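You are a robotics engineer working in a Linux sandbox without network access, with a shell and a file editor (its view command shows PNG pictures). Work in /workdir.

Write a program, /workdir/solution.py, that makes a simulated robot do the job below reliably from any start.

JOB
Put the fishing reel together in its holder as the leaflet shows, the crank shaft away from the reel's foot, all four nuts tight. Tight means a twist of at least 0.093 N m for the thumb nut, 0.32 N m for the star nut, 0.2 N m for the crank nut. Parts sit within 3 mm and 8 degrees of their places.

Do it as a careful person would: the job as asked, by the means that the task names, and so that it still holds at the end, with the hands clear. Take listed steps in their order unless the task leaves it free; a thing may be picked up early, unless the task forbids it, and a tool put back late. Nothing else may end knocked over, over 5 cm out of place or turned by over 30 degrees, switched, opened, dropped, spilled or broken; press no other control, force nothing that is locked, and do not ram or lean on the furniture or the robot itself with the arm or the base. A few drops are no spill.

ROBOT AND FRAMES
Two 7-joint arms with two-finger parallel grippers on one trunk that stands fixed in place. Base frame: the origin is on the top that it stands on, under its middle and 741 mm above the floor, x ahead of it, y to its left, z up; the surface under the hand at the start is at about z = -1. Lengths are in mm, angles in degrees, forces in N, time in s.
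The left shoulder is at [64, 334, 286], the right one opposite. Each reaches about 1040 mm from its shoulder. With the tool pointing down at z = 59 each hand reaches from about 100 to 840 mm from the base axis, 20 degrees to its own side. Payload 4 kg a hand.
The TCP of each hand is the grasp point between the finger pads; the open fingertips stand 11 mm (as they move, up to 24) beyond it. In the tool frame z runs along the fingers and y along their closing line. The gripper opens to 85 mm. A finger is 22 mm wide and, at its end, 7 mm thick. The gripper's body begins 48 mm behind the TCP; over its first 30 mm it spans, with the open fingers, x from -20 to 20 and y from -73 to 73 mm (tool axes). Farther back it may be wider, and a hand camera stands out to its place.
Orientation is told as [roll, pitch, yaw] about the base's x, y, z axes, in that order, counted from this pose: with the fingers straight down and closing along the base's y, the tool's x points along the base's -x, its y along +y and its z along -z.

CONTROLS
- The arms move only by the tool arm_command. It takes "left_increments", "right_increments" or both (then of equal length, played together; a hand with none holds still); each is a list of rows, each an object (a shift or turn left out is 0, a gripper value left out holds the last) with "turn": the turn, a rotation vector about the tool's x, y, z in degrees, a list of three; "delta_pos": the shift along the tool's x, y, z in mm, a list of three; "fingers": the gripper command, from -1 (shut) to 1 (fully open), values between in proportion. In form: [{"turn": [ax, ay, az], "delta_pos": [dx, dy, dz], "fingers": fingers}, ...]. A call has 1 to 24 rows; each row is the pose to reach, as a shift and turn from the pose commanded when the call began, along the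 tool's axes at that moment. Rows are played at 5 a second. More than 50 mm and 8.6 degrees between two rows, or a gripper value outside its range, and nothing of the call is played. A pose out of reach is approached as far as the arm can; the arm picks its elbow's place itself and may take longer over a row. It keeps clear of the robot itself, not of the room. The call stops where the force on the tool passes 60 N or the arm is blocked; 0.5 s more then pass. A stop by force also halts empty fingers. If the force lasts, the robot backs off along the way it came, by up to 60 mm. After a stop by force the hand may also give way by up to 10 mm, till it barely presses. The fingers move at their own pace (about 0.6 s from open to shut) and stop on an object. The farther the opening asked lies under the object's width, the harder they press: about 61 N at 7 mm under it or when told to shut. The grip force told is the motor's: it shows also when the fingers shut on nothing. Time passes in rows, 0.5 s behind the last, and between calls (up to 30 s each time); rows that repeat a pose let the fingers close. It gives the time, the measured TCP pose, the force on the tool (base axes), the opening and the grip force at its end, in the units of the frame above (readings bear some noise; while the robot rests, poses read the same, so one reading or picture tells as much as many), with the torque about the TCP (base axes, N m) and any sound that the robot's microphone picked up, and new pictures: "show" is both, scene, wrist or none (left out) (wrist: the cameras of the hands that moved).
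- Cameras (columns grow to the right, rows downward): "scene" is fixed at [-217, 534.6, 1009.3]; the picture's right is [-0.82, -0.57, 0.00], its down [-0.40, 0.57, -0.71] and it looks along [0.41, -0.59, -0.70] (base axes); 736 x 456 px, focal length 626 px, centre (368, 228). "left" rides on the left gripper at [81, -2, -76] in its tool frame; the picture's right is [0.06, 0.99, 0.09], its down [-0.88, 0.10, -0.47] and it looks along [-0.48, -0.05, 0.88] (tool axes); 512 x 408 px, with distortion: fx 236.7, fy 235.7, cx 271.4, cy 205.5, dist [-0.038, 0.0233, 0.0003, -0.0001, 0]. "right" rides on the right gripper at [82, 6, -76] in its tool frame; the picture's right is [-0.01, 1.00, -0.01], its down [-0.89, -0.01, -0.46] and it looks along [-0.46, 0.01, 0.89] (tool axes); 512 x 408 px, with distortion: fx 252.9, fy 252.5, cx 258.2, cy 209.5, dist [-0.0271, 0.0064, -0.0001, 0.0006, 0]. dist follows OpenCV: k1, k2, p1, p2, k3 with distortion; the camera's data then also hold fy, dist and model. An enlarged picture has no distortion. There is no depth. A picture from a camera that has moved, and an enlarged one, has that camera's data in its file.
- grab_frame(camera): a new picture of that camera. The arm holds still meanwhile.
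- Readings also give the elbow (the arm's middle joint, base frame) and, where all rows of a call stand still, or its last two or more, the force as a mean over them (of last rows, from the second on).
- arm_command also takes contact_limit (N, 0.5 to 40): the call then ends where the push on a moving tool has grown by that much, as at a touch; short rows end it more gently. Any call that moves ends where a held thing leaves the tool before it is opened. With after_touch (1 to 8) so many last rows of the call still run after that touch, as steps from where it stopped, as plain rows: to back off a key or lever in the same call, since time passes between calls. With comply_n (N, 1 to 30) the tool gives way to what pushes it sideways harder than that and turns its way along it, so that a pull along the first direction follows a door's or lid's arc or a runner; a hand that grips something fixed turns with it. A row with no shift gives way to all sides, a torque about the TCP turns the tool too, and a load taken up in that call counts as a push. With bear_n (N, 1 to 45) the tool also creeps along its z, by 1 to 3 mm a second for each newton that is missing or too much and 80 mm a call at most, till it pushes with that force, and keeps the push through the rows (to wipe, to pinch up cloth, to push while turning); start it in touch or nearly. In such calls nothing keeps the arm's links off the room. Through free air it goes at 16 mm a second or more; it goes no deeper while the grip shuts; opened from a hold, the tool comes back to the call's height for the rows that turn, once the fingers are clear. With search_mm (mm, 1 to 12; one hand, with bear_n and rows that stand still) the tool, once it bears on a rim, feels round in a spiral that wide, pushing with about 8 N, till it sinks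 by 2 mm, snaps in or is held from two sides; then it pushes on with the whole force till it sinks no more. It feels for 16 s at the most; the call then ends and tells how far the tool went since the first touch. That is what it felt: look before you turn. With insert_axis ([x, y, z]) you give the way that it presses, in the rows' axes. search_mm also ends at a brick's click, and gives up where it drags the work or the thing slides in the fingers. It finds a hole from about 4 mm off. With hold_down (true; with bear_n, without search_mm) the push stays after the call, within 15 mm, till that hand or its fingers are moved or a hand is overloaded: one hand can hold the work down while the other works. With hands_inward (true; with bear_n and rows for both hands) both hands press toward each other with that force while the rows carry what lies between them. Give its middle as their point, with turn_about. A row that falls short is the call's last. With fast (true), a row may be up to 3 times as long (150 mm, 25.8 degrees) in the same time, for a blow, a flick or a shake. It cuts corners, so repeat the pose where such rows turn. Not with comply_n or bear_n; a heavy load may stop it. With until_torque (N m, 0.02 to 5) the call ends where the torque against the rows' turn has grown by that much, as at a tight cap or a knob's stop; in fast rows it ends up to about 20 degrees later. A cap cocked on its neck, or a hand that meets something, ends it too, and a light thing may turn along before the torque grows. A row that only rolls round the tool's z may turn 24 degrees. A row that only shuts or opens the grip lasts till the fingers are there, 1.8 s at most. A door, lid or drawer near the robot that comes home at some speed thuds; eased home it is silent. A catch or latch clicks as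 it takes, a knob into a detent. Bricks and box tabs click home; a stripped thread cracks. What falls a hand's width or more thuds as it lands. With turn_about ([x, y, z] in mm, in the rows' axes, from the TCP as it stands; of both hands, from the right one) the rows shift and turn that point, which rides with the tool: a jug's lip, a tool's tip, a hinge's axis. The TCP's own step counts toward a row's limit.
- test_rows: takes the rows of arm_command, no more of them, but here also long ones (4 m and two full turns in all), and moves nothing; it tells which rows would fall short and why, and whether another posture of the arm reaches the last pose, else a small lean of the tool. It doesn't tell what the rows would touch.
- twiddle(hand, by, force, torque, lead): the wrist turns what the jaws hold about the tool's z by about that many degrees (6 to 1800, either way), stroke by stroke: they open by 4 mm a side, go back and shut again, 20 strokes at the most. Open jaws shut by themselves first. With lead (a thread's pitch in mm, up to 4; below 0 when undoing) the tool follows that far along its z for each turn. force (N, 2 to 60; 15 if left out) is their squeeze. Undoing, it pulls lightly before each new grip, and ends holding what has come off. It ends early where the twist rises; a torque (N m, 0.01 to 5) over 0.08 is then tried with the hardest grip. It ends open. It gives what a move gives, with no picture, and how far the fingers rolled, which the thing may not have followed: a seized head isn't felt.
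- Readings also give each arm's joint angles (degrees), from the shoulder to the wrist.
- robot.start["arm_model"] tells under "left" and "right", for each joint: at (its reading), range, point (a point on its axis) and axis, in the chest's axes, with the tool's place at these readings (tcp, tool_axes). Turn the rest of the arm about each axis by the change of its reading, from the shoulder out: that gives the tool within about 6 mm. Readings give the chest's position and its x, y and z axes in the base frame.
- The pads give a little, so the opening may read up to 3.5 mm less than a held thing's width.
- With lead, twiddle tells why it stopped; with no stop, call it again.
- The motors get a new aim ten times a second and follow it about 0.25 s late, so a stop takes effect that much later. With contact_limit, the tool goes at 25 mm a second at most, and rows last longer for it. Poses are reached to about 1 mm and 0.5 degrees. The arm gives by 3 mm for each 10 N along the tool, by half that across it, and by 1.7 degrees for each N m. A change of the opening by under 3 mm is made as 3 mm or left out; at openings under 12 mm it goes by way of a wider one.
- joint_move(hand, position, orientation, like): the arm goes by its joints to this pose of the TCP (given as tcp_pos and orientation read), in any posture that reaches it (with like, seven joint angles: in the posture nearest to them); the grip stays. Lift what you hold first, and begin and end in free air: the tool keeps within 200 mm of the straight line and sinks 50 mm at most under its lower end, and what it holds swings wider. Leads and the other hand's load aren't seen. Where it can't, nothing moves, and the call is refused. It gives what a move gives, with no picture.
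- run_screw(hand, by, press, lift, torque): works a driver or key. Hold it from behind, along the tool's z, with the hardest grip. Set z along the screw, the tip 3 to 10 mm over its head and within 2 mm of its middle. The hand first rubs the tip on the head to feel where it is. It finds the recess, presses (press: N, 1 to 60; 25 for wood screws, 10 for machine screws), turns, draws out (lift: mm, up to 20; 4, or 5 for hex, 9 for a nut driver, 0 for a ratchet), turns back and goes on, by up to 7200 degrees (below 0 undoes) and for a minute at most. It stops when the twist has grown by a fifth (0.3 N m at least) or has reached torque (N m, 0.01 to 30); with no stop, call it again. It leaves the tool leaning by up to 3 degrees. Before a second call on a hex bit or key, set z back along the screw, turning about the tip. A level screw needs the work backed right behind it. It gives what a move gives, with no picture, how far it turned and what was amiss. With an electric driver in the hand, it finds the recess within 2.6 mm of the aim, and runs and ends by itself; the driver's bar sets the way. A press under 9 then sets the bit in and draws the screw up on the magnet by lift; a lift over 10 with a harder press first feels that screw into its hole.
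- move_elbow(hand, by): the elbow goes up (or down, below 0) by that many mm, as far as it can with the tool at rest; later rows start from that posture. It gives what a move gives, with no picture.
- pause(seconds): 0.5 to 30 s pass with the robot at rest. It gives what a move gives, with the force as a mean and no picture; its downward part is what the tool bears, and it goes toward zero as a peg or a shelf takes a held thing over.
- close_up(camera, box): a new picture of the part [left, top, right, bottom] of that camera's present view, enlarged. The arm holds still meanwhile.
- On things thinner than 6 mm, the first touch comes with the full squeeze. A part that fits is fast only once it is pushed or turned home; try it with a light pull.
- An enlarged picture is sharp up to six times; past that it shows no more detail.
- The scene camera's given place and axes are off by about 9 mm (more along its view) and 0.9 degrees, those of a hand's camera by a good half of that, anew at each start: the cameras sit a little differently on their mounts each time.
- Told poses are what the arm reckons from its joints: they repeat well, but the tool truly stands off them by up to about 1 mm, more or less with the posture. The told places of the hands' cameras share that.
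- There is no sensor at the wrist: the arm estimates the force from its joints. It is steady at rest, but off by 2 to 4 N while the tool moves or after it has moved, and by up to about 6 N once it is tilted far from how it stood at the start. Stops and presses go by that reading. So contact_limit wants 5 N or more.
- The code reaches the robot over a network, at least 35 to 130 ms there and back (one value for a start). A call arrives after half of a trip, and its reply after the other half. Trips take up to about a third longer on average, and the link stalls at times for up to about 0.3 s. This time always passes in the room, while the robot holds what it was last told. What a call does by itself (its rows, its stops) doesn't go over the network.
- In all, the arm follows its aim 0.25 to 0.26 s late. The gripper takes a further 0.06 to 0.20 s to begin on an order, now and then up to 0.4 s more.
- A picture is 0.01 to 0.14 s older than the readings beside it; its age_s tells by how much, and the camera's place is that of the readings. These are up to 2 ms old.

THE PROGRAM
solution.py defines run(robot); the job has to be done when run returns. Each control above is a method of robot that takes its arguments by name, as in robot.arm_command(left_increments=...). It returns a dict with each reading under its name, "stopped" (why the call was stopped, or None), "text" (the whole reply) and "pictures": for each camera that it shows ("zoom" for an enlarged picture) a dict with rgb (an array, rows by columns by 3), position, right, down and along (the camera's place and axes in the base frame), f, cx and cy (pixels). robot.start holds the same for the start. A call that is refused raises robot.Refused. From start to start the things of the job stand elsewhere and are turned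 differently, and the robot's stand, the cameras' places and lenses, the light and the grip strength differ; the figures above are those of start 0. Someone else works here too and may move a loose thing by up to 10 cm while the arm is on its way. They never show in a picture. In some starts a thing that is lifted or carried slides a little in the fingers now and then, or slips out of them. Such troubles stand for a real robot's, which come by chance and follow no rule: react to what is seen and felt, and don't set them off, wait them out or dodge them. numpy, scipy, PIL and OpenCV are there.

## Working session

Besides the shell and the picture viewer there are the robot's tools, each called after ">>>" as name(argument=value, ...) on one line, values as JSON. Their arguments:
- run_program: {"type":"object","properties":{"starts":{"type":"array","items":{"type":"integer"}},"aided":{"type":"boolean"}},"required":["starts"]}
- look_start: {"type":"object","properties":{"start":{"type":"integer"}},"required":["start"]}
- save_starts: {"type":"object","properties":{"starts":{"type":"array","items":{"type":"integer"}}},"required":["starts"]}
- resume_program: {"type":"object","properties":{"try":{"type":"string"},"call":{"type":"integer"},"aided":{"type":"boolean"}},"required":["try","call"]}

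Start 0 reads:
t: 0.0
left_tcp_pos: [458.7, -25.2, 366.1]
left_orientation: [-0.1, 0.0, 0.0]
left_wrist_force: [0.0, 0.0, 0.0]
left_torque: [0.0, 0.0, 0.0]
left_width: 85.1
left_finger_force: 0.1
left_joint angles: [41.6, 31.7, 0.2, 52.6, -0.1, 95.7, 138.6]
left_elbow: [228.9, 187.1, 644.2]
right_tcp_pos: [415.7, -469.3, 349.3]
right_orientation: [0.0, -0.1, 0.0]
right_wrist_force: [0.0, 0.0, 0.0]
right_torque: [0.0, 0.0, 0.0]
right_width: 85.1
right_finger_force: 0.0
right_joint angles: [27.0, 14.0, 62.8, 89.5, -12.6, 84.0, -143.6]
right_elbow: [160.2, -289.1, 693.0]
chest position: [0.2, -0.1, 285.8]
chest axes: [[1.0, 0.0, 0.0], [0.0, 1.0, 0.0], [0.0, 0.0, 1.0]]
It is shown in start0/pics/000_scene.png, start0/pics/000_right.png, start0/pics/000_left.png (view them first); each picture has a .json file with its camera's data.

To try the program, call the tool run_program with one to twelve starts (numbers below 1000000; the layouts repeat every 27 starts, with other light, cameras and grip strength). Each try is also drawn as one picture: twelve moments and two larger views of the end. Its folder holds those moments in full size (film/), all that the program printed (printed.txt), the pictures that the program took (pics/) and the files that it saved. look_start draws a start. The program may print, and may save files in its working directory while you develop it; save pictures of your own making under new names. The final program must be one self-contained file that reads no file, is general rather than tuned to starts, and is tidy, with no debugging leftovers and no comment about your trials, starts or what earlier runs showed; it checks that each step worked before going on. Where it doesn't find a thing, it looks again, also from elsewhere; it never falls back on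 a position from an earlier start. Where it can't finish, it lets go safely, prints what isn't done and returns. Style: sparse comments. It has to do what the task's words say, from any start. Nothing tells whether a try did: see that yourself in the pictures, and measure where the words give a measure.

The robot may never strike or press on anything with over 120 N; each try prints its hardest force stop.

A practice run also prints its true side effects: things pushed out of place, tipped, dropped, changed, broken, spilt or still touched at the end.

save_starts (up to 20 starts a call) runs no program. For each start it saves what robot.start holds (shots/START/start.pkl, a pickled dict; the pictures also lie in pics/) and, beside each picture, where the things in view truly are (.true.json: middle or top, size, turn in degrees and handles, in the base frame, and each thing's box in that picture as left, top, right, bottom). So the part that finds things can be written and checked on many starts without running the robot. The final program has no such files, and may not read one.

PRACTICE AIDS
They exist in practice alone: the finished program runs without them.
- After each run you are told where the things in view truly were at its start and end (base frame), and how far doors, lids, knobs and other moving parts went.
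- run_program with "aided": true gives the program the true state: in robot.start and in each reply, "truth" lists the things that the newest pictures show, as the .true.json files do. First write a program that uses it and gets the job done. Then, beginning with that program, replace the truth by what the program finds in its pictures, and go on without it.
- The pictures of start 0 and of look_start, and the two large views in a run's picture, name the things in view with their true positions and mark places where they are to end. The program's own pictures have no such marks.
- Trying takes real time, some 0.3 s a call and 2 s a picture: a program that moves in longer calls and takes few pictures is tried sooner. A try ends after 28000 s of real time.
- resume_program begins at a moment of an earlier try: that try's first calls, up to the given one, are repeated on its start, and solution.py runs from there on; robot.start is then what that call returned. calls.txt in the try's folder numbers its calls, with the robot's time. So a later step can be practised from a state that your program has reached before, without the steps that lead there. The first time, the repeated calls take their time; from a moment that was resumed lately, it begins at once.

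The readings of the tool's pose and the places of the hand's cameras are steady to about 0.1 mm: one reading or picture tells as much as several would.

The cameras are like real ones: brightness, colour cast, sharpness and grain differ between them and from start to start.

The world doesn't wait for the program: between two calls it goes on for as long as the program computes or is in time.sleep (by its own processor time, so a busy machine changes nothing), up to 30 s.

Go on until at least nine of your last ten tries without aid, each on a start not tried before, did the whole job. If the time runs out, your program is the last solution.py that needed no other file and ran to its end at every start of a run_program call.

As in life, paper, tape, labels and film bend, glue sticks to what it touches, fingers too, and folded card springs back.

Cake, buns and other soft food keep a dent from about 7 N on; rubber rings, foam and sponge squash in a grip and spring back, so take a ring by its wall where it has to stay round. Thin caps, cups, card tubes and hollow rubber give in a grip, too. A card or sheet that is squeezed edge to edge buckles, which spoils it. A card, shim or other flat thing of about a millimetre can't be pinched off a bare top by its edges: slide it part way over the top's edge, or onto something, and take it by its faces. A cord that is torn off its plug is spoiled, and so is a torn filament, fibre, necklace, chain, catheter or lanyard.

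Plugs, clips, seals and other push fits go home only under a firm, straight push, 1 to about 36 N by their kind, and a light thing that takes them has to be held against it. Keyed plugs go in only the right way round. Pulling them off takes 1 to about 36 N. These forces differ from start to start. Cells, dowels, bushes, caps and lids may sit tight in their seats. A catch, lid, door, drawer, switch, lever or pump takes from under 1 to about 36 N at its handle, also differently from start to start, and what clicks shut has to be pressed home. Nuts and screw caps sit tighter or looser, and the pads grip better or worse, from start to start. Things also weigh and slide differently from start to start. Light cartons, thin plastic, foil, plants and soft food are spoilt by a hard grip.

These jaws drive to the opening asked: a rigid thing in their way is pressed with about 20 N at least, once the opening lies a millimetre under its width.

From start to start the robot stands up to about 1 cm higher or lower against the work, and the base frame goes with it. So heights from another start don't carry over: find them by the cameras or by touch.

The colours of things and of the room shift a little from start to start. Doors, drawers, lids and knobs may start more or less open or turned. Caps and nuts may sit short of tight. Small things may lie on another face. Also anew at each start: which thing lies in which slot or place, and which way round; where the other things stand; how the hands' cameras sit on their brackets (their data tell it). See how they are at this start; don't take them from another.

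```bash
cd /workdir; ls -laR . | head -50; cat start0/pics/*.json; nproc; free -g
```

```text
.:
total 16
drwxr-xr-x  4 agent agent 4096 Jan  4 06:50 .
drwxr-xr-x 22 root  root  4096 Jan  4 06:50 ..
drwxr-xr-x  2 agent agent 4096 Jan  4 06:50 pics
drwxr-xr-x  3 agent agent 4096 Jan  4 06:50 start0

./pics:
total 8
drwxr-xr-x 2 agent agent 4096 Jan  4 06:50 .
drwxr-xr-x 4 agent agent 4096 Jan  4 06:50 ..

./start0:
total 12
drwxr-xr-x 3 agent agent 4096 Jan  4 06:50 .
drwxr-xr-x 4 agent agent 4096 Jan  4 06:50 ..
drwxr-xr-x 2 agent agent 4096 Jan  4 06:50 pics

./start0/pics:
total 1100
drwxr-xr-x 2 agent agent   4096 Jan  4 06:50 .
drwxr-xr-x 3 agent agent   4096 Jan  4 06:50 ..
-rw-r--r-- 1 agent agent    274 Jan  1  1970 000_left.json
-rw-r--r-- 1 agent agent 312479 Jan  1  1970 000_left.png
-rw-r--r-- 1 agent agent    274 Jan  1  1970 000_right.json
-rw-r--r-- 1 agent agent 333541 Jan  1  1970 000_right.png
-rw-r--r-- 1 agent agent    198 Jan  1  1970 000_scene.json
-rw-r--r-- 1 agent agent 452623 Jan  1  1970 000_scene.png
{"position": [378.0, -27.1, 442.8], "right": [-0.0583, 0.9938, -0.0944], "down": [0.876, 0.0963, 0.4726], "along": [0.4787, -0.0551, -0.8763], "f": 236.7, "cx": 271.4, "cy": 205.5, "fy": 235.7, "dist": [-0.038, 0.0233, 0.0003, -0.0001, 0], "model": "radial", "age_s": 0.042}{"position": [331.6, -463.5, 425.0], "right": [0.0091, 0.9999, 0.0149], "down": [0.8866, -0.015, 0.4622], "along": [0.4623, 0.0089, -0.8866], "f": 252.9, "cx": 258.2, "cy": 209.5, "fy": 252.5, "dist": [-0.0271, 0.0064, -0.0001, 0.0006, 0], "model": "radial", "age_s": 0.031}{"position": [-217.0, 534.6, 1009.3], "right": [-0.8208, -0.5712, 0.0], "down": [-0.3997, 0.5743, -0.7145], "along": [0.4081, -0.5864, -0.6996], "f": 626.4, "cx": 368.0, "cy": 228.0, "age_s": 0.019}2
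               total        used        free      shared  buff/cache   available
Mem:               3           0           3           0           0           3
Swap:              0           0           0
```

View /workdir/start0/pics/000_scene.png

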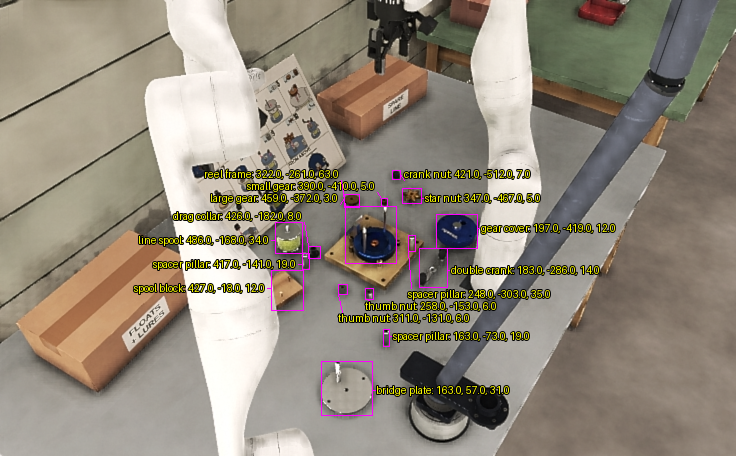

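View /workdir/start0/pics/000_right.png

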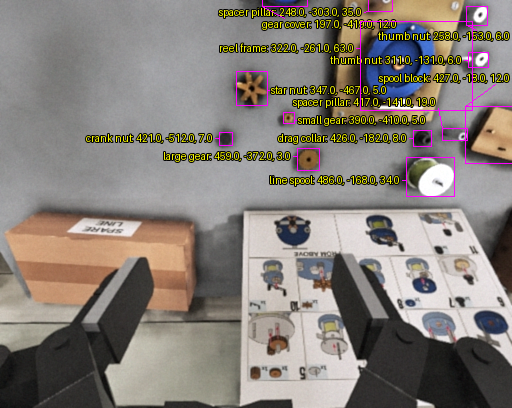

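View /workdir/start0/pics/000_left.png

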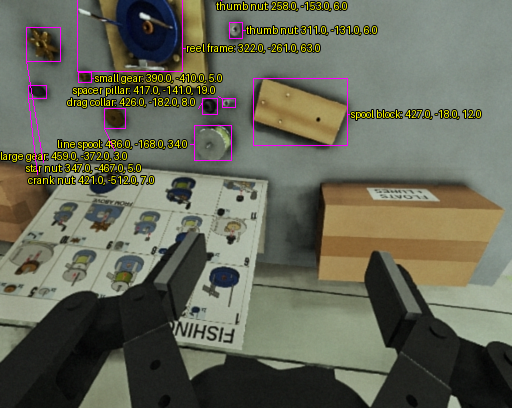

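>>> save_starts(starts=[0,1,2,3,4,5,6,7,8,9,10,11,12,13])

```text
shots/0: start.pkl, pics/000_scene.true.json, pics/000_right.true.json, pics/000_left.true.json
shots/1: start.pkl, pics/000_scene.true.json, pics/000_right.true.json, pics/000_left.true.json
shots/2: start.pkl, pics/000_scene.true.json, pics/000_right.true.json, pics/000_left.true.json
shots/3: start.pkl, pics/000_scene.true.json, pics/000_right.true.json, pics/000_left.true.json
shots/4: start.pkl, pics/000_scene.true.json, pics/000_right.true.json, pics/000_left.true.json
shots/5: start.pkl, pics/000_scene.true.json, pics/000_right.true.json, pics/000_left.true.json
shots/6: start.pkl, pics/000_scene.true.json, pics/000_right.true.json, pics/000_left.true.json
shots/7: start.pkl, pics/000_scene.true.json, pics/000_right.true.json, pics/000_left.true.json
shots/8: start.pkl, pics/000_scene.true.json, pics/000_right.true.json, pics/000_left.true.json
shots/9: start.pkl, pics/000_scene.true.json, pics/000_right.true.json, pics/000_left.true.json
shots/10: start.pkl, pics/000_scene.true.json, pics/000_right.true.json, pics/000_left.true.json
shots/11: start.pkl, pics/000_scene.true.json, pics/000_right.true.json, pics/000_left.true.json
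shots/12: start.pkl, pics/000_scene.true.json, pics/000_right.true.json, pics/000_left.true.json
shots/13: start.pkl, pics/000_scene.true.json, pics/000_right.true.json, pics/000_left.true.json
```

```bash
cd /workdir; ls -R shots/0; cat shots/0/pics/*scene*.true.json; python3 -V; python3 -c "
import pickle
d=pickle.load(open('shots/0/start.pkl','rb'))
for k,v in d.items():
    if k!='pictures': print(k,':',v)
print({k:{a:(b.shape if hasattr(b,'shape') else b) for a,b in v.items()} for k,v in d['pictures'].items()})
"; pip list 2>/dev/null; which gcc g++ cc clang
```

```text
shots/0:
pics
start.pkl

shots/0/pics:
000_left.json
000_left.png
000_left.true.json
000_right.json
000_right.png
000_right.true.json
000_scene.json
000_scene.png
000_scene.true.json
{"time_s": 0.0, "things": [{"name": "spacer pillar", "centre": [417.0, -141.0, 19.0], "size": [12.0, 12.0, 40.0], "yaw": -127.0, "tilt": 0, "foot_top_z": [-1.0, 39.0], "box": [302, 253, 309, 269]}, {"name": "spacer pillar", "centre": [163.0, -73.0, 19.0], "size": [12.0, 12.0, 40.0], "yaw": 52.0, "tilt": 0, "foot_top_z": [-1.0, 39.0], "box": [383, 329, 389, 346]}, {"name": "spacer pillar", "centre": [248.0, -303.0, 35.0], "size": [12.0, 12.0, 40.0], "yaw": 94.0, "tilt": 0, "foot_top_z": [15.0, 55.0], "box": [408, 235, 415, 251]}, {"name": "line spool", "centre": [486.0, -168.0, 34.0], "size": [56.0, 56.0, 70.0], "yaw": 42.0, "tilt": 0, "foot_top_z": [-1.0, 69.0], "box": [275, 222, 302, 253]}, {"name": "bridge plate", "centre": [163.0, 57.0, 31.0], "size": [94.0, 94.0, 64.0], "yaw": 72.0, "tilt": 0, "foot_top_z": [-1.0, 63.0], "box": [321, 361, 372, 415]}, {"name": "small gear", "centre": [390.0, -410.0, 5.0], "size": [13.0, 13.0, 12.0], "yaw": 11.0, "tilt": 0, "foot_top_z": [-1.0, 11.0], "box": [381, 198, 387, 206]}, {"name":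 "large gear", "centre": [459.0, -372.0, 3.0], "size": [33.0, 33.0, 9.0], "yaw": -25.0, "tilt": 0, "foot_top_z": [-1.0, 8.0], "box": [344, 194, 359, 207]}, {"name": "drag collar", "centre": [426.0, -182.0, 8.0], "size": [26.0, 26.0, 19.0], "yaw": 129.0, "tilt": 0, "foot_top_z": [-1.0, 18.0], "box": [308, 246, 320, 258]}, {"name": "gear cover", "centre": [197.0, -419.0, 12.0], "size": [94.0, 94.0, 27.0], "yaw": -9.0, "tilt": 0, "foot_top_z": [-1.0, 26.0], "box": [436, 214, 477, 248]}, {"name": "double crank", "centre": [183.0, -286.0, 14.0], "size": [103.0, 18.0, 31.0], "yaw": 91.0, "tilt": 0, "foot_top_z": [-1.0, 30.0], "box": [419, 248, 447, 287]}, {"name": "thumb nut", "centre": [258.0, -153.0, 6.0], "size": [18.0, 18.0, 14.0], "yaw": 73.0, "tilt": 0, "foot_top_z": [-1.0, 13.0], "box": [365, 288, 373, 299]}, {"name": "thumb nut", "centre": [311.0, -131.0, 6.0], "size": [18.0, 18.0, 14.0], "yaw": -134.0, "tilt": 0, "foot_top_z": [-1.0, 13.0], "box": [338, 284, 347, 294]}, {"name": "star nut", "centre": [347.0, -467.0, 5.0], "size": [48.0, 42.0, 12.0], "yaw": -44.0, "tilt": 0, "foot_top_z": [-1.0, 11.0], "box": [402, 188, 421, 203]}, {"name": "crank nut", "centre": [421.0, -512.0, 7.0], "size": [20.0, 20.0, 17.0], "yaw": -19.0, "tilt": 0, "foot_top_z": [-1.0, 16.0], "box": [392, 170, 400, 179]}, {"name": "spool block", "centre": [427.0, -18.0, 12.0], "size": [150.0, 70.0, 26.0], "yaw": -103.0, "tilt": 0, "foot_top_z": [-1.0, 25.0], "box": [271, 270, 303, 310]}, {"name": "reel frame", "centre": [322.0, -261.0, 63.0], "size": [94.0, 104.0, 96.0], "yaw": -90.0, "tilt": 0, "foot_top_z": [15.0, 111.0], "box": [345, 206, 396, 263]}]}Python 3.13.15
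stopped : None
text : t: 0.0
left_tcp_pos: [458.7, -25.2, 366.1]
left_orientation: [-0.1, 0.0, 0.0]
left_wrist_force: [0.0, 0.0, 0.0]
left_torque: [0.0, 0.0, 0.0]
left_width: 85.1
left_finger_force: 0.1
left_joint angles: [41.6, 31.7, 0.2, 52.6, -0.1, 95.7, 138.6]
left_elbow: [228.9, 187.1, 644.2]
right_tcp_pos: [415.7, -469.3, 349.3]
right_orientation: [0.0, -0.1, 0.0]
right_wrist_force: [0.0, 0.0, 0.0]
right_torque: [0.0, 0.0, 0.0]
right_width: 85.1
right_finger_force: 0.0
right_joint angles: [27.0, 14.0, 62.8, 89.5, -12.6, 84.0, -143.6]
right_elbow: [160.2, -289.1, 693.0]
chest position: [0.2, -0.1, 285.8]
chest axes: [[1.0, 0.0, 0.0], [0.0, 1.0, 0.0], [0.0, 0.0, 1.0]]
t : 0.0
left_tcp_pos : [458.7, -25.2, 366.1]
left_orientation : [-0.1, 0.0, 0.0]
left_wrist_force : [0.0, 0.0, 0.0]
left_torque : [0.0, 0.0, 0.0]
left_width : 85.1
left_finger_force : 0.1
left_joint angles : [41.6, 31.7, 0.2, 52.6, -0.1, 95.7, 138.6]
left_elbow : [228.9, 187.1, 644.2]
right_tcp_pos : [415.7, -469.3, 349.3]
right_orientation : [0.0, -0.1, 0.0]
right_wrist_force : [0.0, 0.0, 0.0]
right_torque : [0.0, 0.0, 0.0]
right_width : 85.1
right_finger_force : 0.0
right_joint angles : [27.0, 14.0, 62.8, 89.5, -12.6, 84.0, -143.6]
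right_elbow : [160.2, -289.1, 693.0]
chest position : [0.2, -0.1, 285.8]
chest axes : [[1.0, 0.0, 0.0], [0.0, 1.0, 0.0], [0.0, 0.0, 1.0]]
arm_model : {'left': {'at': [41.6, 31.67, 0.2, 52.56, -0.13, 95.7, 138.6], 'range': [[-175.0, 175.0], [-126.0, 126.0], [-175.0, 175.0], [2.0, 145.0], [-175.0, 175.0], [-117.0, 117.0], [-175.0, 175.0]], 'point': [[60.0, 330.0, -128.3], [63.6, 334.0, 0.0], [150.4, 265.4, 179.1], [228.8, 187.3, 358.1], [380.0, 45.3, 379.1], [458.9, -24.6, 389.7], [458.9, -24.9, 222.2]], 'axis': [[0.0, 0.0, -1.0], [0.664, 0.7478, 0.0], [0.3926, -0.3486, 0.8511], [0.6618, 0.7497, 0.0018], [0.7458, -0.6586, 0.1005], [0.6619, 0.7496, -0.0004], [0.0005, -0.001, -1.0]], 'slides': [False, False, False, False, False, False, False], 'tcp': [458.9, -25.1, 80.2], 'tool_axes': [[-1.0, 0.0007, -0.0005], [0.0007, 1.0, -0.001], [0.0005, -0.001, -1.0]]}, 'right': {'at': [26.97, 14.05, 62.8, 89.54, -12.59, 84.04, -143.57], 'range': [[-175.0, 175.0], [-126.0, 126.0], [-175.0, 175.0], [2.0, 145.0], [-175.0, 175.0], [-117.0, 117.0], [-175.0, 175.0]], 'point': [[60.0, -330.0, -128.3], [62.4, -334.8, 0.0], [110.8, -317.3, 204.1], [159.9, -289.1, 406.8], [330.3, -407.1, 383.9], [415.2, -469.5, 373.0], [415.5, -469.3, 205.6]], 'axis': [[0.0, 0.0, 1.0], [-0.4536, 0.8912, 0.0], [-0.2163, -0.1101, -0.9701], [0.5616, 0.7987, -0.2159], [-0.8003, 0.5906, 0.1032], [0.5939, 0.8046, 0.001], [-0.0011, -0.0004, 1.0]], 'slides': [False, False, False, False, False, False, False], 'tcp': [415.6, -469.2, 63.5], 'tool_axes': [[-1.0, 0.0001, -0.0011], [0.0001, 1.0, 0.0004], [0.0011, 0.0004, -1.0]]}}
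{'scene': {'position': (3,), 'right': (3,), 'down': (3,), 'along': (3,), 'f': 626.4, 'cx': 368.0, 'cy': 228.0, 'age_s': 0.019, 'rgb': (456, 736, 3)}, 'right': {'position': (3,), 'right': (3,), 'down': (3,), 'along': (3,), 'f': 252.9, 'cx': 258.2, 'cy': 209.5, 'fy': 252.5, 'dist': (5,), 'model': 'radial', 'age_s': 0.031, 'rgb': (408, 512, 3)}, 'left': {'position': (3,), 'right': (3,), 'down': (3,), 'along': (3,), 'f': 236.7, 'cx': 271.4, 'cy': 205.5, 'fy': 235.7, 'dist': (5,), 'model': 'radial', 'age_s': 0.042, 'rgb': (408, 512, 3)}}which: no gcc in (/usr/local/sbin:/usr/local/bin:/usr/sbin:/usr/bin:/sbin:/bin)
which: no g++ in (/usr/local/sbin:/usr/local/bin:/usr/sbin:/usr/bin:/sbin:/bin)
which: no cc in (/usr/local/sbin:/usr/local/bin:/usr/sbin:/usr/bin:/sbin:/bin)
which: no clang in (/usr/local/sbin:/usr/local/bin:/usr/sbin:/usr/bin:/sbin:/bin)
```

>>> save_starts(starts=[14,15,16,17,18,19,20,21,22,23,24,25,26])

```text
shots/14: start.pkl, pics/000_scene.true.json, pics/000_right.true.json, pics/000_left.true.json
shots/15: start.pkl, pics/000_scene.true.json, pics/000_right.true.json, pics/000_left.true.json
shots/16: start.pkl, pics/000_scene.true.json, pics/000_right.true.json, pics/000_left.true.json
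shots/17: start.pkl, pics/000_scene.true.json, pics/000_right.true.json, pics/000_left.true.json
shots/18: start.pkl, pics/000_scene.true.json, pics/000_right.true.json, pics/000_left.true.json
shots/19: start.pkl, pics/000_scene.true.json, pics/000_right.true.json, pics/000_left.true.json
shots/20: start.pkl, pics/000_scene.true.json, pics/000_right.true.json, pics/000_left.true.json
shots/21: start.pkl, pics/000_scene.true.json, pics/000_right.true.json, pics/000_left.true.json
shots/22: start.pkl, pics/000_scene.true.json, pics/000_right.true.json, pics/000_left.true.json
shots/23: start.pkl, pics/000_scene.true.json, pics/000_right.true.json, pics/000_left.true.json
shots/24: start.pkl, pics/000_scene.true.json, pics/000_right.true.json, pics/000_left.true.json
shots/25: start.pkl, pics/000_scene.true.json, pics/000_right.true.json, pics/000_left.true.json
shots/26: start.pkl, pics/000_scene.true.json, pics/000_right.true.json, pics/000_left.true.json
```

```bash
cd /workdir; python3 -c "
import numpy, scipy, cv2, PIL; print(numpy.__version__, scipy.__version__, cv2.__version__, PIL.__version__)
import pkgutil; print([m.name for m in pkgutil.iter_modules() if 'site-packages' in str(m.module_finder)])"
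mkdir -p tmp; python3 -c "
from PIL import Image
for b in range(3):
    W=Image.new('RGB',(736*3,456*3))
    for i in range(9):
        W.paste(Image.open(f'shots/{b*9+i}/pics/000_scene.png'),(736*(i%3),456*(i//3)))
    W.save(f'tmp/sc{b}.png')
"; lscpu | head -40; df -h /workdir
```

```text
2.3.5 1.16.1 4.12.0 12.3.0
['OpenGL', 'PIL', 'absl', 'etils', 'fsspec', 'glfw', 'importlib_resources', 'mujoco', 'numpy', 'scipy', 'typing_extensions', 'zipp']
Filesystem      Size  Used Avail Use% Mounted on
/dev/vda        252G  1.5G   80G   2% /bash: lscpu: command not found
```

View /workdir/tmp/sc0.png

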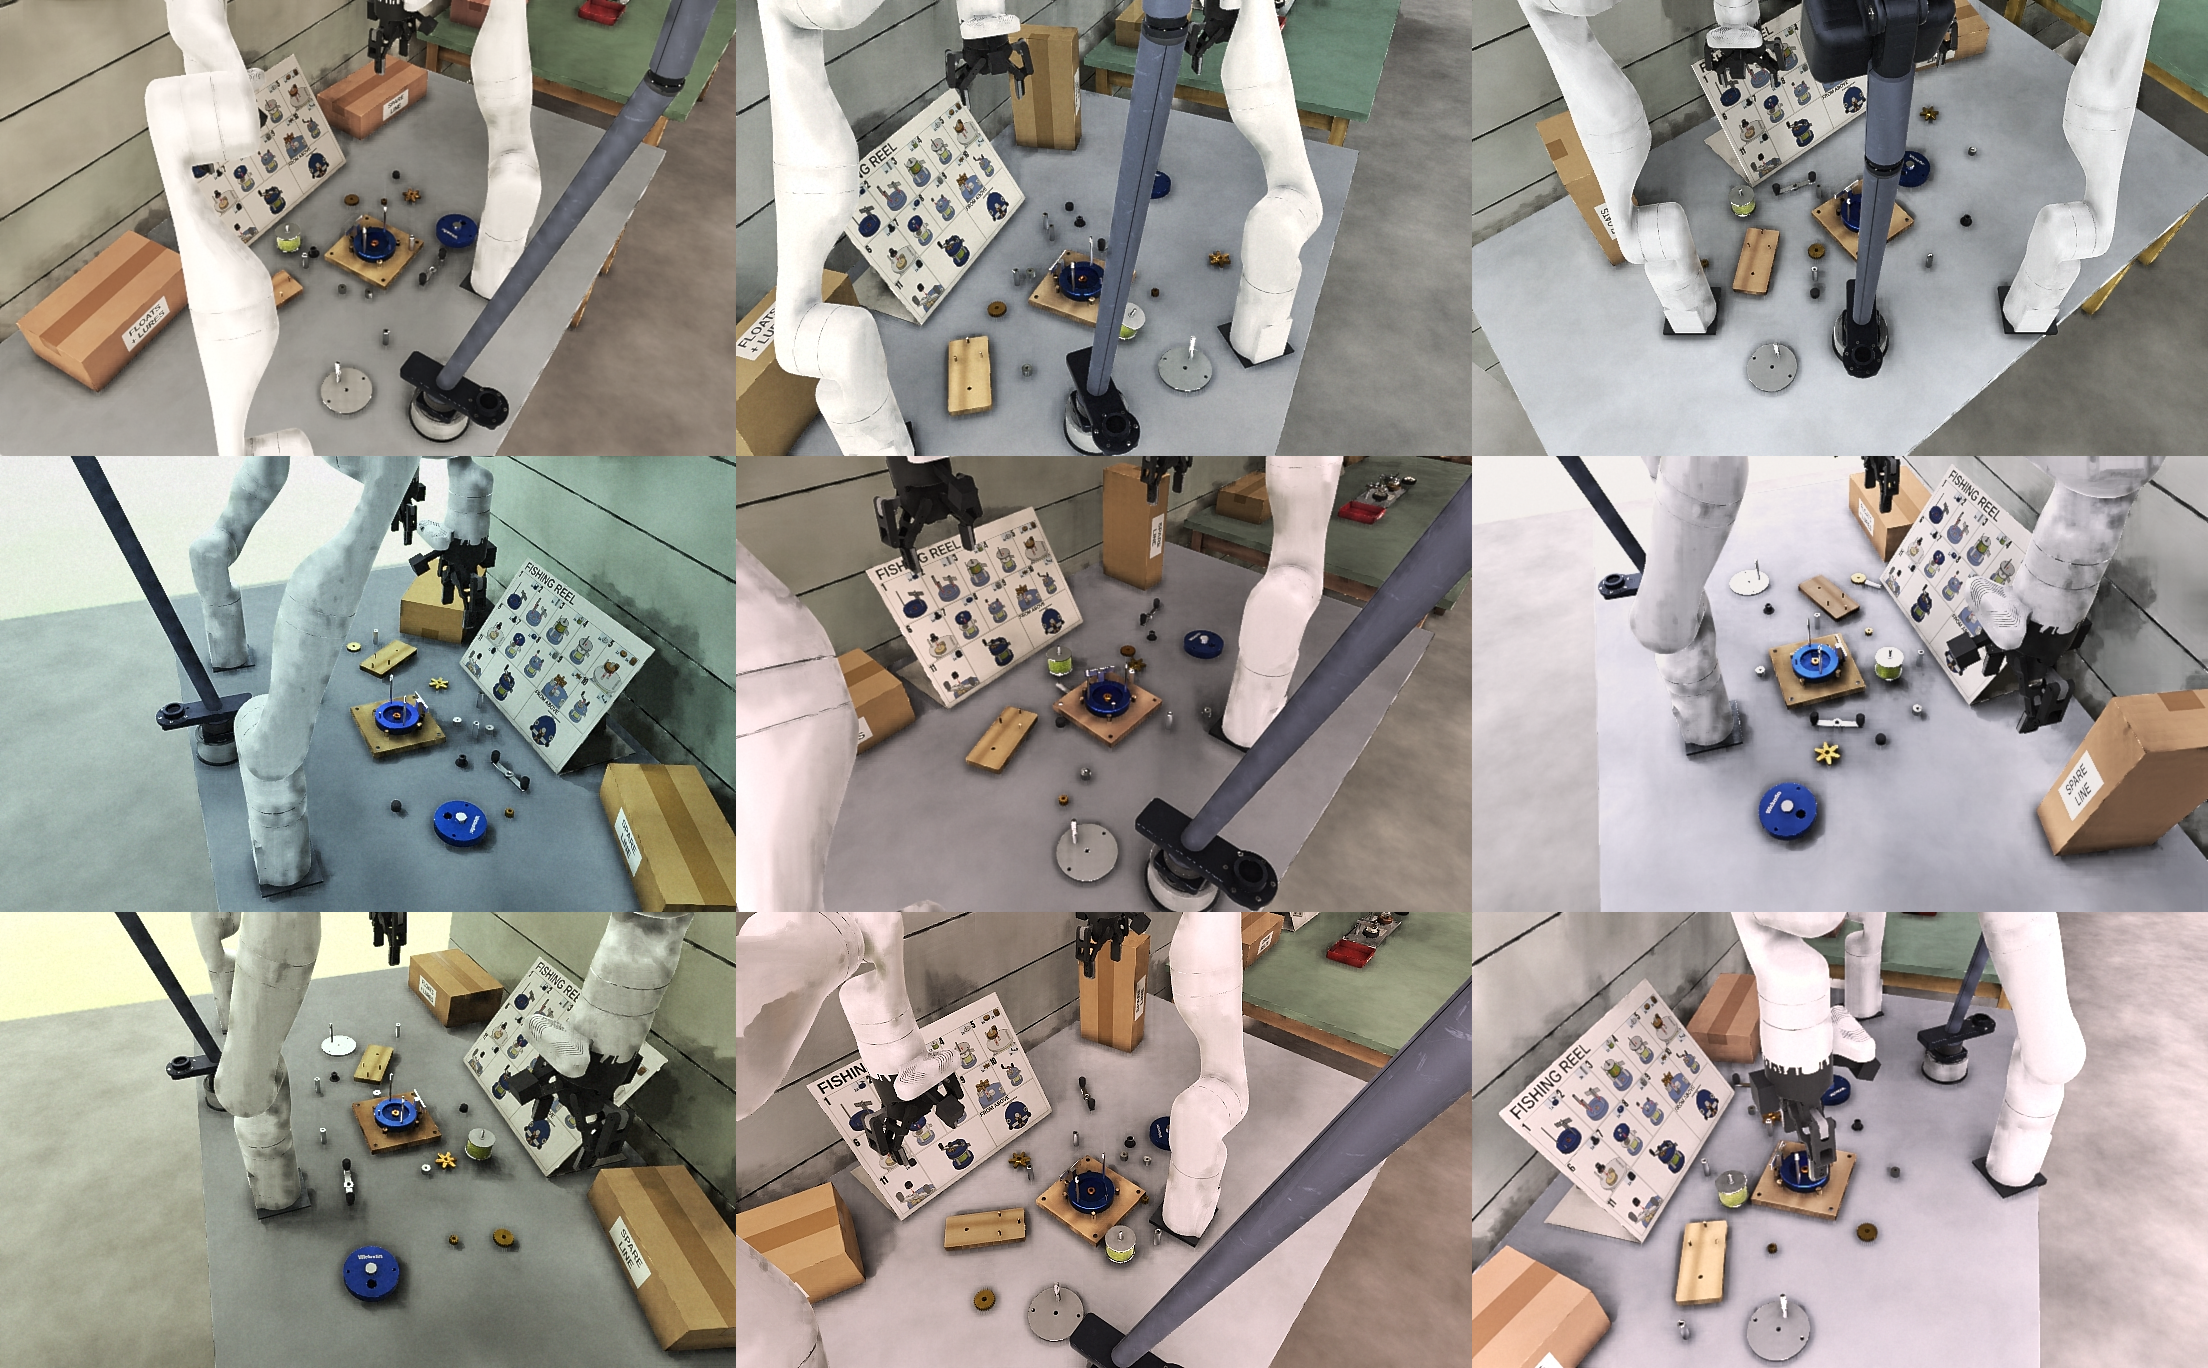

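View /workdir/tmp/map.png

```text
The path /workdir/tmp/map.png does not exist. Please provide a valid path.
```

```bash
cd /workdir; python3 - <<'E'
import re
s=open('tmp/stats.py').read()
s=s.replace("fr=[t for t in th.values() if t['name']=='reel frame'][0]","fr=([t for t in th.values() if t['name']=='reel frame']+[dict(centre=None,yaw=None,size=None,foot_top_z=[25,0])])[0]")
open('tmp/stats.py','w').write(s)
E
python3 tmp/stats.py
```

```text
0 16 [322.0, -261.0, 63.0] -90.0 [94.0, 104.0, 96.0] L [458.7, -25.2, 366.1] R [415.7, -469.3, 349.3] [('spacer pillar', 0, [15.0, 55.0])]
1 16 [299.0, -76.0, 61.0] -46.0 [94.0, 104.0, 96.0] L [459.5, 21.1, 364.3] R [472.7, -435.5, 340.7] [('line spool', 22, [-15.0, 75.0])]
2 16 [289.0, -7.0, 55.0] -52.0 [94.0, 104.0, 96.0] L [407.8, 212.1, 285.3] R [446.8, -107.9, 297.8] []
3 16 [372.0, -44.0, 60.0] -89.0 [94.0, 104.0, 96.0] L [523.2, 375.1, 254.2] R [441.2, -129.1, 319.0] [('float carton', 180, [-4.0, 96.0])]
4 16 None None None L [459.6, -17.1, 358.9] R [386.8, -494.4, 337.6] [('spacer pillar', 90, [-10.0, 4.0]), ('fishing line carton', 90, [-9.0, 291.0])]
5 16 None None None L [451.1, -89.5, 277.9] R [450.4, -602.6, 288.4] [('spacer pillar', 90, [-9.0, 8.0]), ('fishing line carton', 90, [-6.0, 294.0])]
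6 16 [355.0, -215.0, 60.0] -91.0 [94.0, 104.0, 96.0] L [369.3, -72.0, 335.5] R [415.2, -606.6, 307.6] []
7 16 None None None L [373.9, -40.3, 280.8] R [408.3, -546.7, 336.3] [('fishing line carton', 90, [-9.0, 291.0])]
8 16 [434.0, 188.0, 58.0] -129.0 [94.0, 104.0, 96.0] L [495.3, 386.0, 287.2] R [373.2, -49.4, 312.1] []
9 16 [357.0, -43.0, 56.0] -85.0 [94.0, 104.0, 96.0] L [459.8, -7.2, 359.6] R [359.8, -285.5, 339.7] []
10 16 None None None L [459.8, -6.3, 367.1] R [422.4, -593.5, 329.2] [('spacer pillar', 0, [15.0, 55.0])]
11 16 [495.0, -231.0, 63.0] -41.0 [94.0, 104.0, 96.0] L [458.5, 33.5, 366.8] R [530.6, -445.0, 312.0] []
12 16 [378.0, 225.0, 55.0] -94.0 [94.0, 104.0, 96.0] L [436.1, 613.4, 257.5] R [374.3, 39.1, 262.3] []
13 16 [365.0, -58.0, 58.0] -89.0 [94.0, 104.0, 96.0] L [458.6, 27.5, 361.5] R [424.2, -340.2, 254.9] [('spacer pillar', 0, [10.0, 50.0])]
14 16 None None None L [515.1, 392.6, 259.3] R [372.3, -56.8, 339.6] []
15 16 None None None L [456.7, -48.6, 365.1] R [457.7, -597.5, 264.1] [('spacer pillar', 0, [12.0, 52.0])]
16 16 None None None L [372.7, -49.9, 261.5] R [398.2, -469.3, 336.3] []
17 16 [357.0, -64.0, 64.0] -92.0 [94.0, 104.0, 96.0] L [445.9, 115.0, 266.6] R [360.1, -286.0, 332.2] []
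18 16 [372.0, 210.0, 60.0] -95.0 [94.0, 104.0, 96.0] L [432.2, 329.6, 284.3] R [375.9, -16.8, 257.7] []
19 16 None None None L [427.7, 335.1, 314.4] R [452.3, -82.5, 332.7] []
20 16 [379.0, 100.0, 59.0] -139.0 [94.0, 104.0, 96.0] L [414.5, 351.7, 296.6] R [455.2, -63.3, 287.2] []
21 16 [358.0, 149.0, 64.0] -66.0 [94.0, 104.0, 96.0] L [457.5, 293.7, 358.6] R [371.8, -56.1, 353.4] [('spacer pillar', 0, [14.0, 54.0])]
22 16 None None None L [452.3, 80.1, 286.2] R [445.2, -395.3, 305.9] [('float carton', 90, [-2.0, 168.0])]
23 16 None None None L [496.0, 222.8, 316.2] R [442.4, -125.0, 264.8] [('spacer pillar', 90, [-11.0, 4.0])]
24 16 [324.0, 172.0, 59.0] -93.0 [94.0, 104.0, 96.0] L [414.5, 353.0, 342.3] R [376.1, -11.7, 268.5] [('spacer pillar', 0, [11.0, 51.0])]
25 16 [322.0, -96.0, 59.0] -49.0 [94.0, 104.0, 96.0] L [424.3, 177.4, 336.5] R [459.6, -291.7, 297.1] [('spacer pillar', 0, [7.0, 47.0])]
26 16 None None None L [540.8, 57.6, 303.9] R [454.9, -439.3, 280.8] []
spacer pillar 81 [  79. -447.   -3.   12.   12.   40. -176.] [707. 548.  35.  12.  12.  40. 176.]
line spool 27 [  36. -358.   26.   56.   56.   70. -124.] [657. 434.  35.  56.  56.  70. 178.]
bridge plate 26 [ -54. -381.   23.   94.   94.   64. -156.] [579. 567.  32.  94.  94.  64. 173.]
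small gear 27 [ 142. -541.   -3.   13.   13.   12. -172.] [572. 329.   6.  13.  13.  12. 167.]
large gear 26 [  85. -564.   -5.   33.   33.    9. -164.] [532. 350.   4.  33.  33.   9. 151.]
drag collar 26 [ -80. -655.    0.   26.   26.   19. -171.] [658. 422.   9.  26.  26.  19. 169.]
gear cover 26 [  62. -558.    4.   94.   94.   27. -143.] [562. 189.  13.  94.  94.  27. 178.]
double crank 27 [ 183. -683.    6.  103.   18.   31. -176.] [812. 141.  15. 103.  18.  31. 179.]
thumb nut 54 [  74. -447.   -2.   18.   18.   14. -148.] [551. 480.   7.  18.  18.  14. 171.]
star nut 27 [ 113. -534.   -3.   48.   42.   12. -162.] [860. 388.   6.  48.  42.  12. 165.]
crank nut 25 [ 102. -512.   -1.   20.   20.   17. -155.] [608. 346.   8.  20.  20.  17. 174.]
spool block 20 [ 364.  -97.    4.  150.   70.   26. -173.] [653. 440.  13. 150.  70.  26. -59.]
reel frame 16 [ 289. -261.   55.   94.  104.   96. -139.] [495. 225.  64.  94. 104.  96. -41.]
leaflet 16 [ 462. -333.  123.  420.  193.  265. -138.] [725. 263. 132. 420. 193. 265. -40.]
float carton 3 [630. 250.  43. 280. 170. 100. -86.] [692. 384.  83. 280. 170. 100.  52.]
fishing line carton 5 [ 526. -793.   34.  300.  160.   80. -176.] [ 690. -515.  144.  300.  160.   80.  161.]
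```

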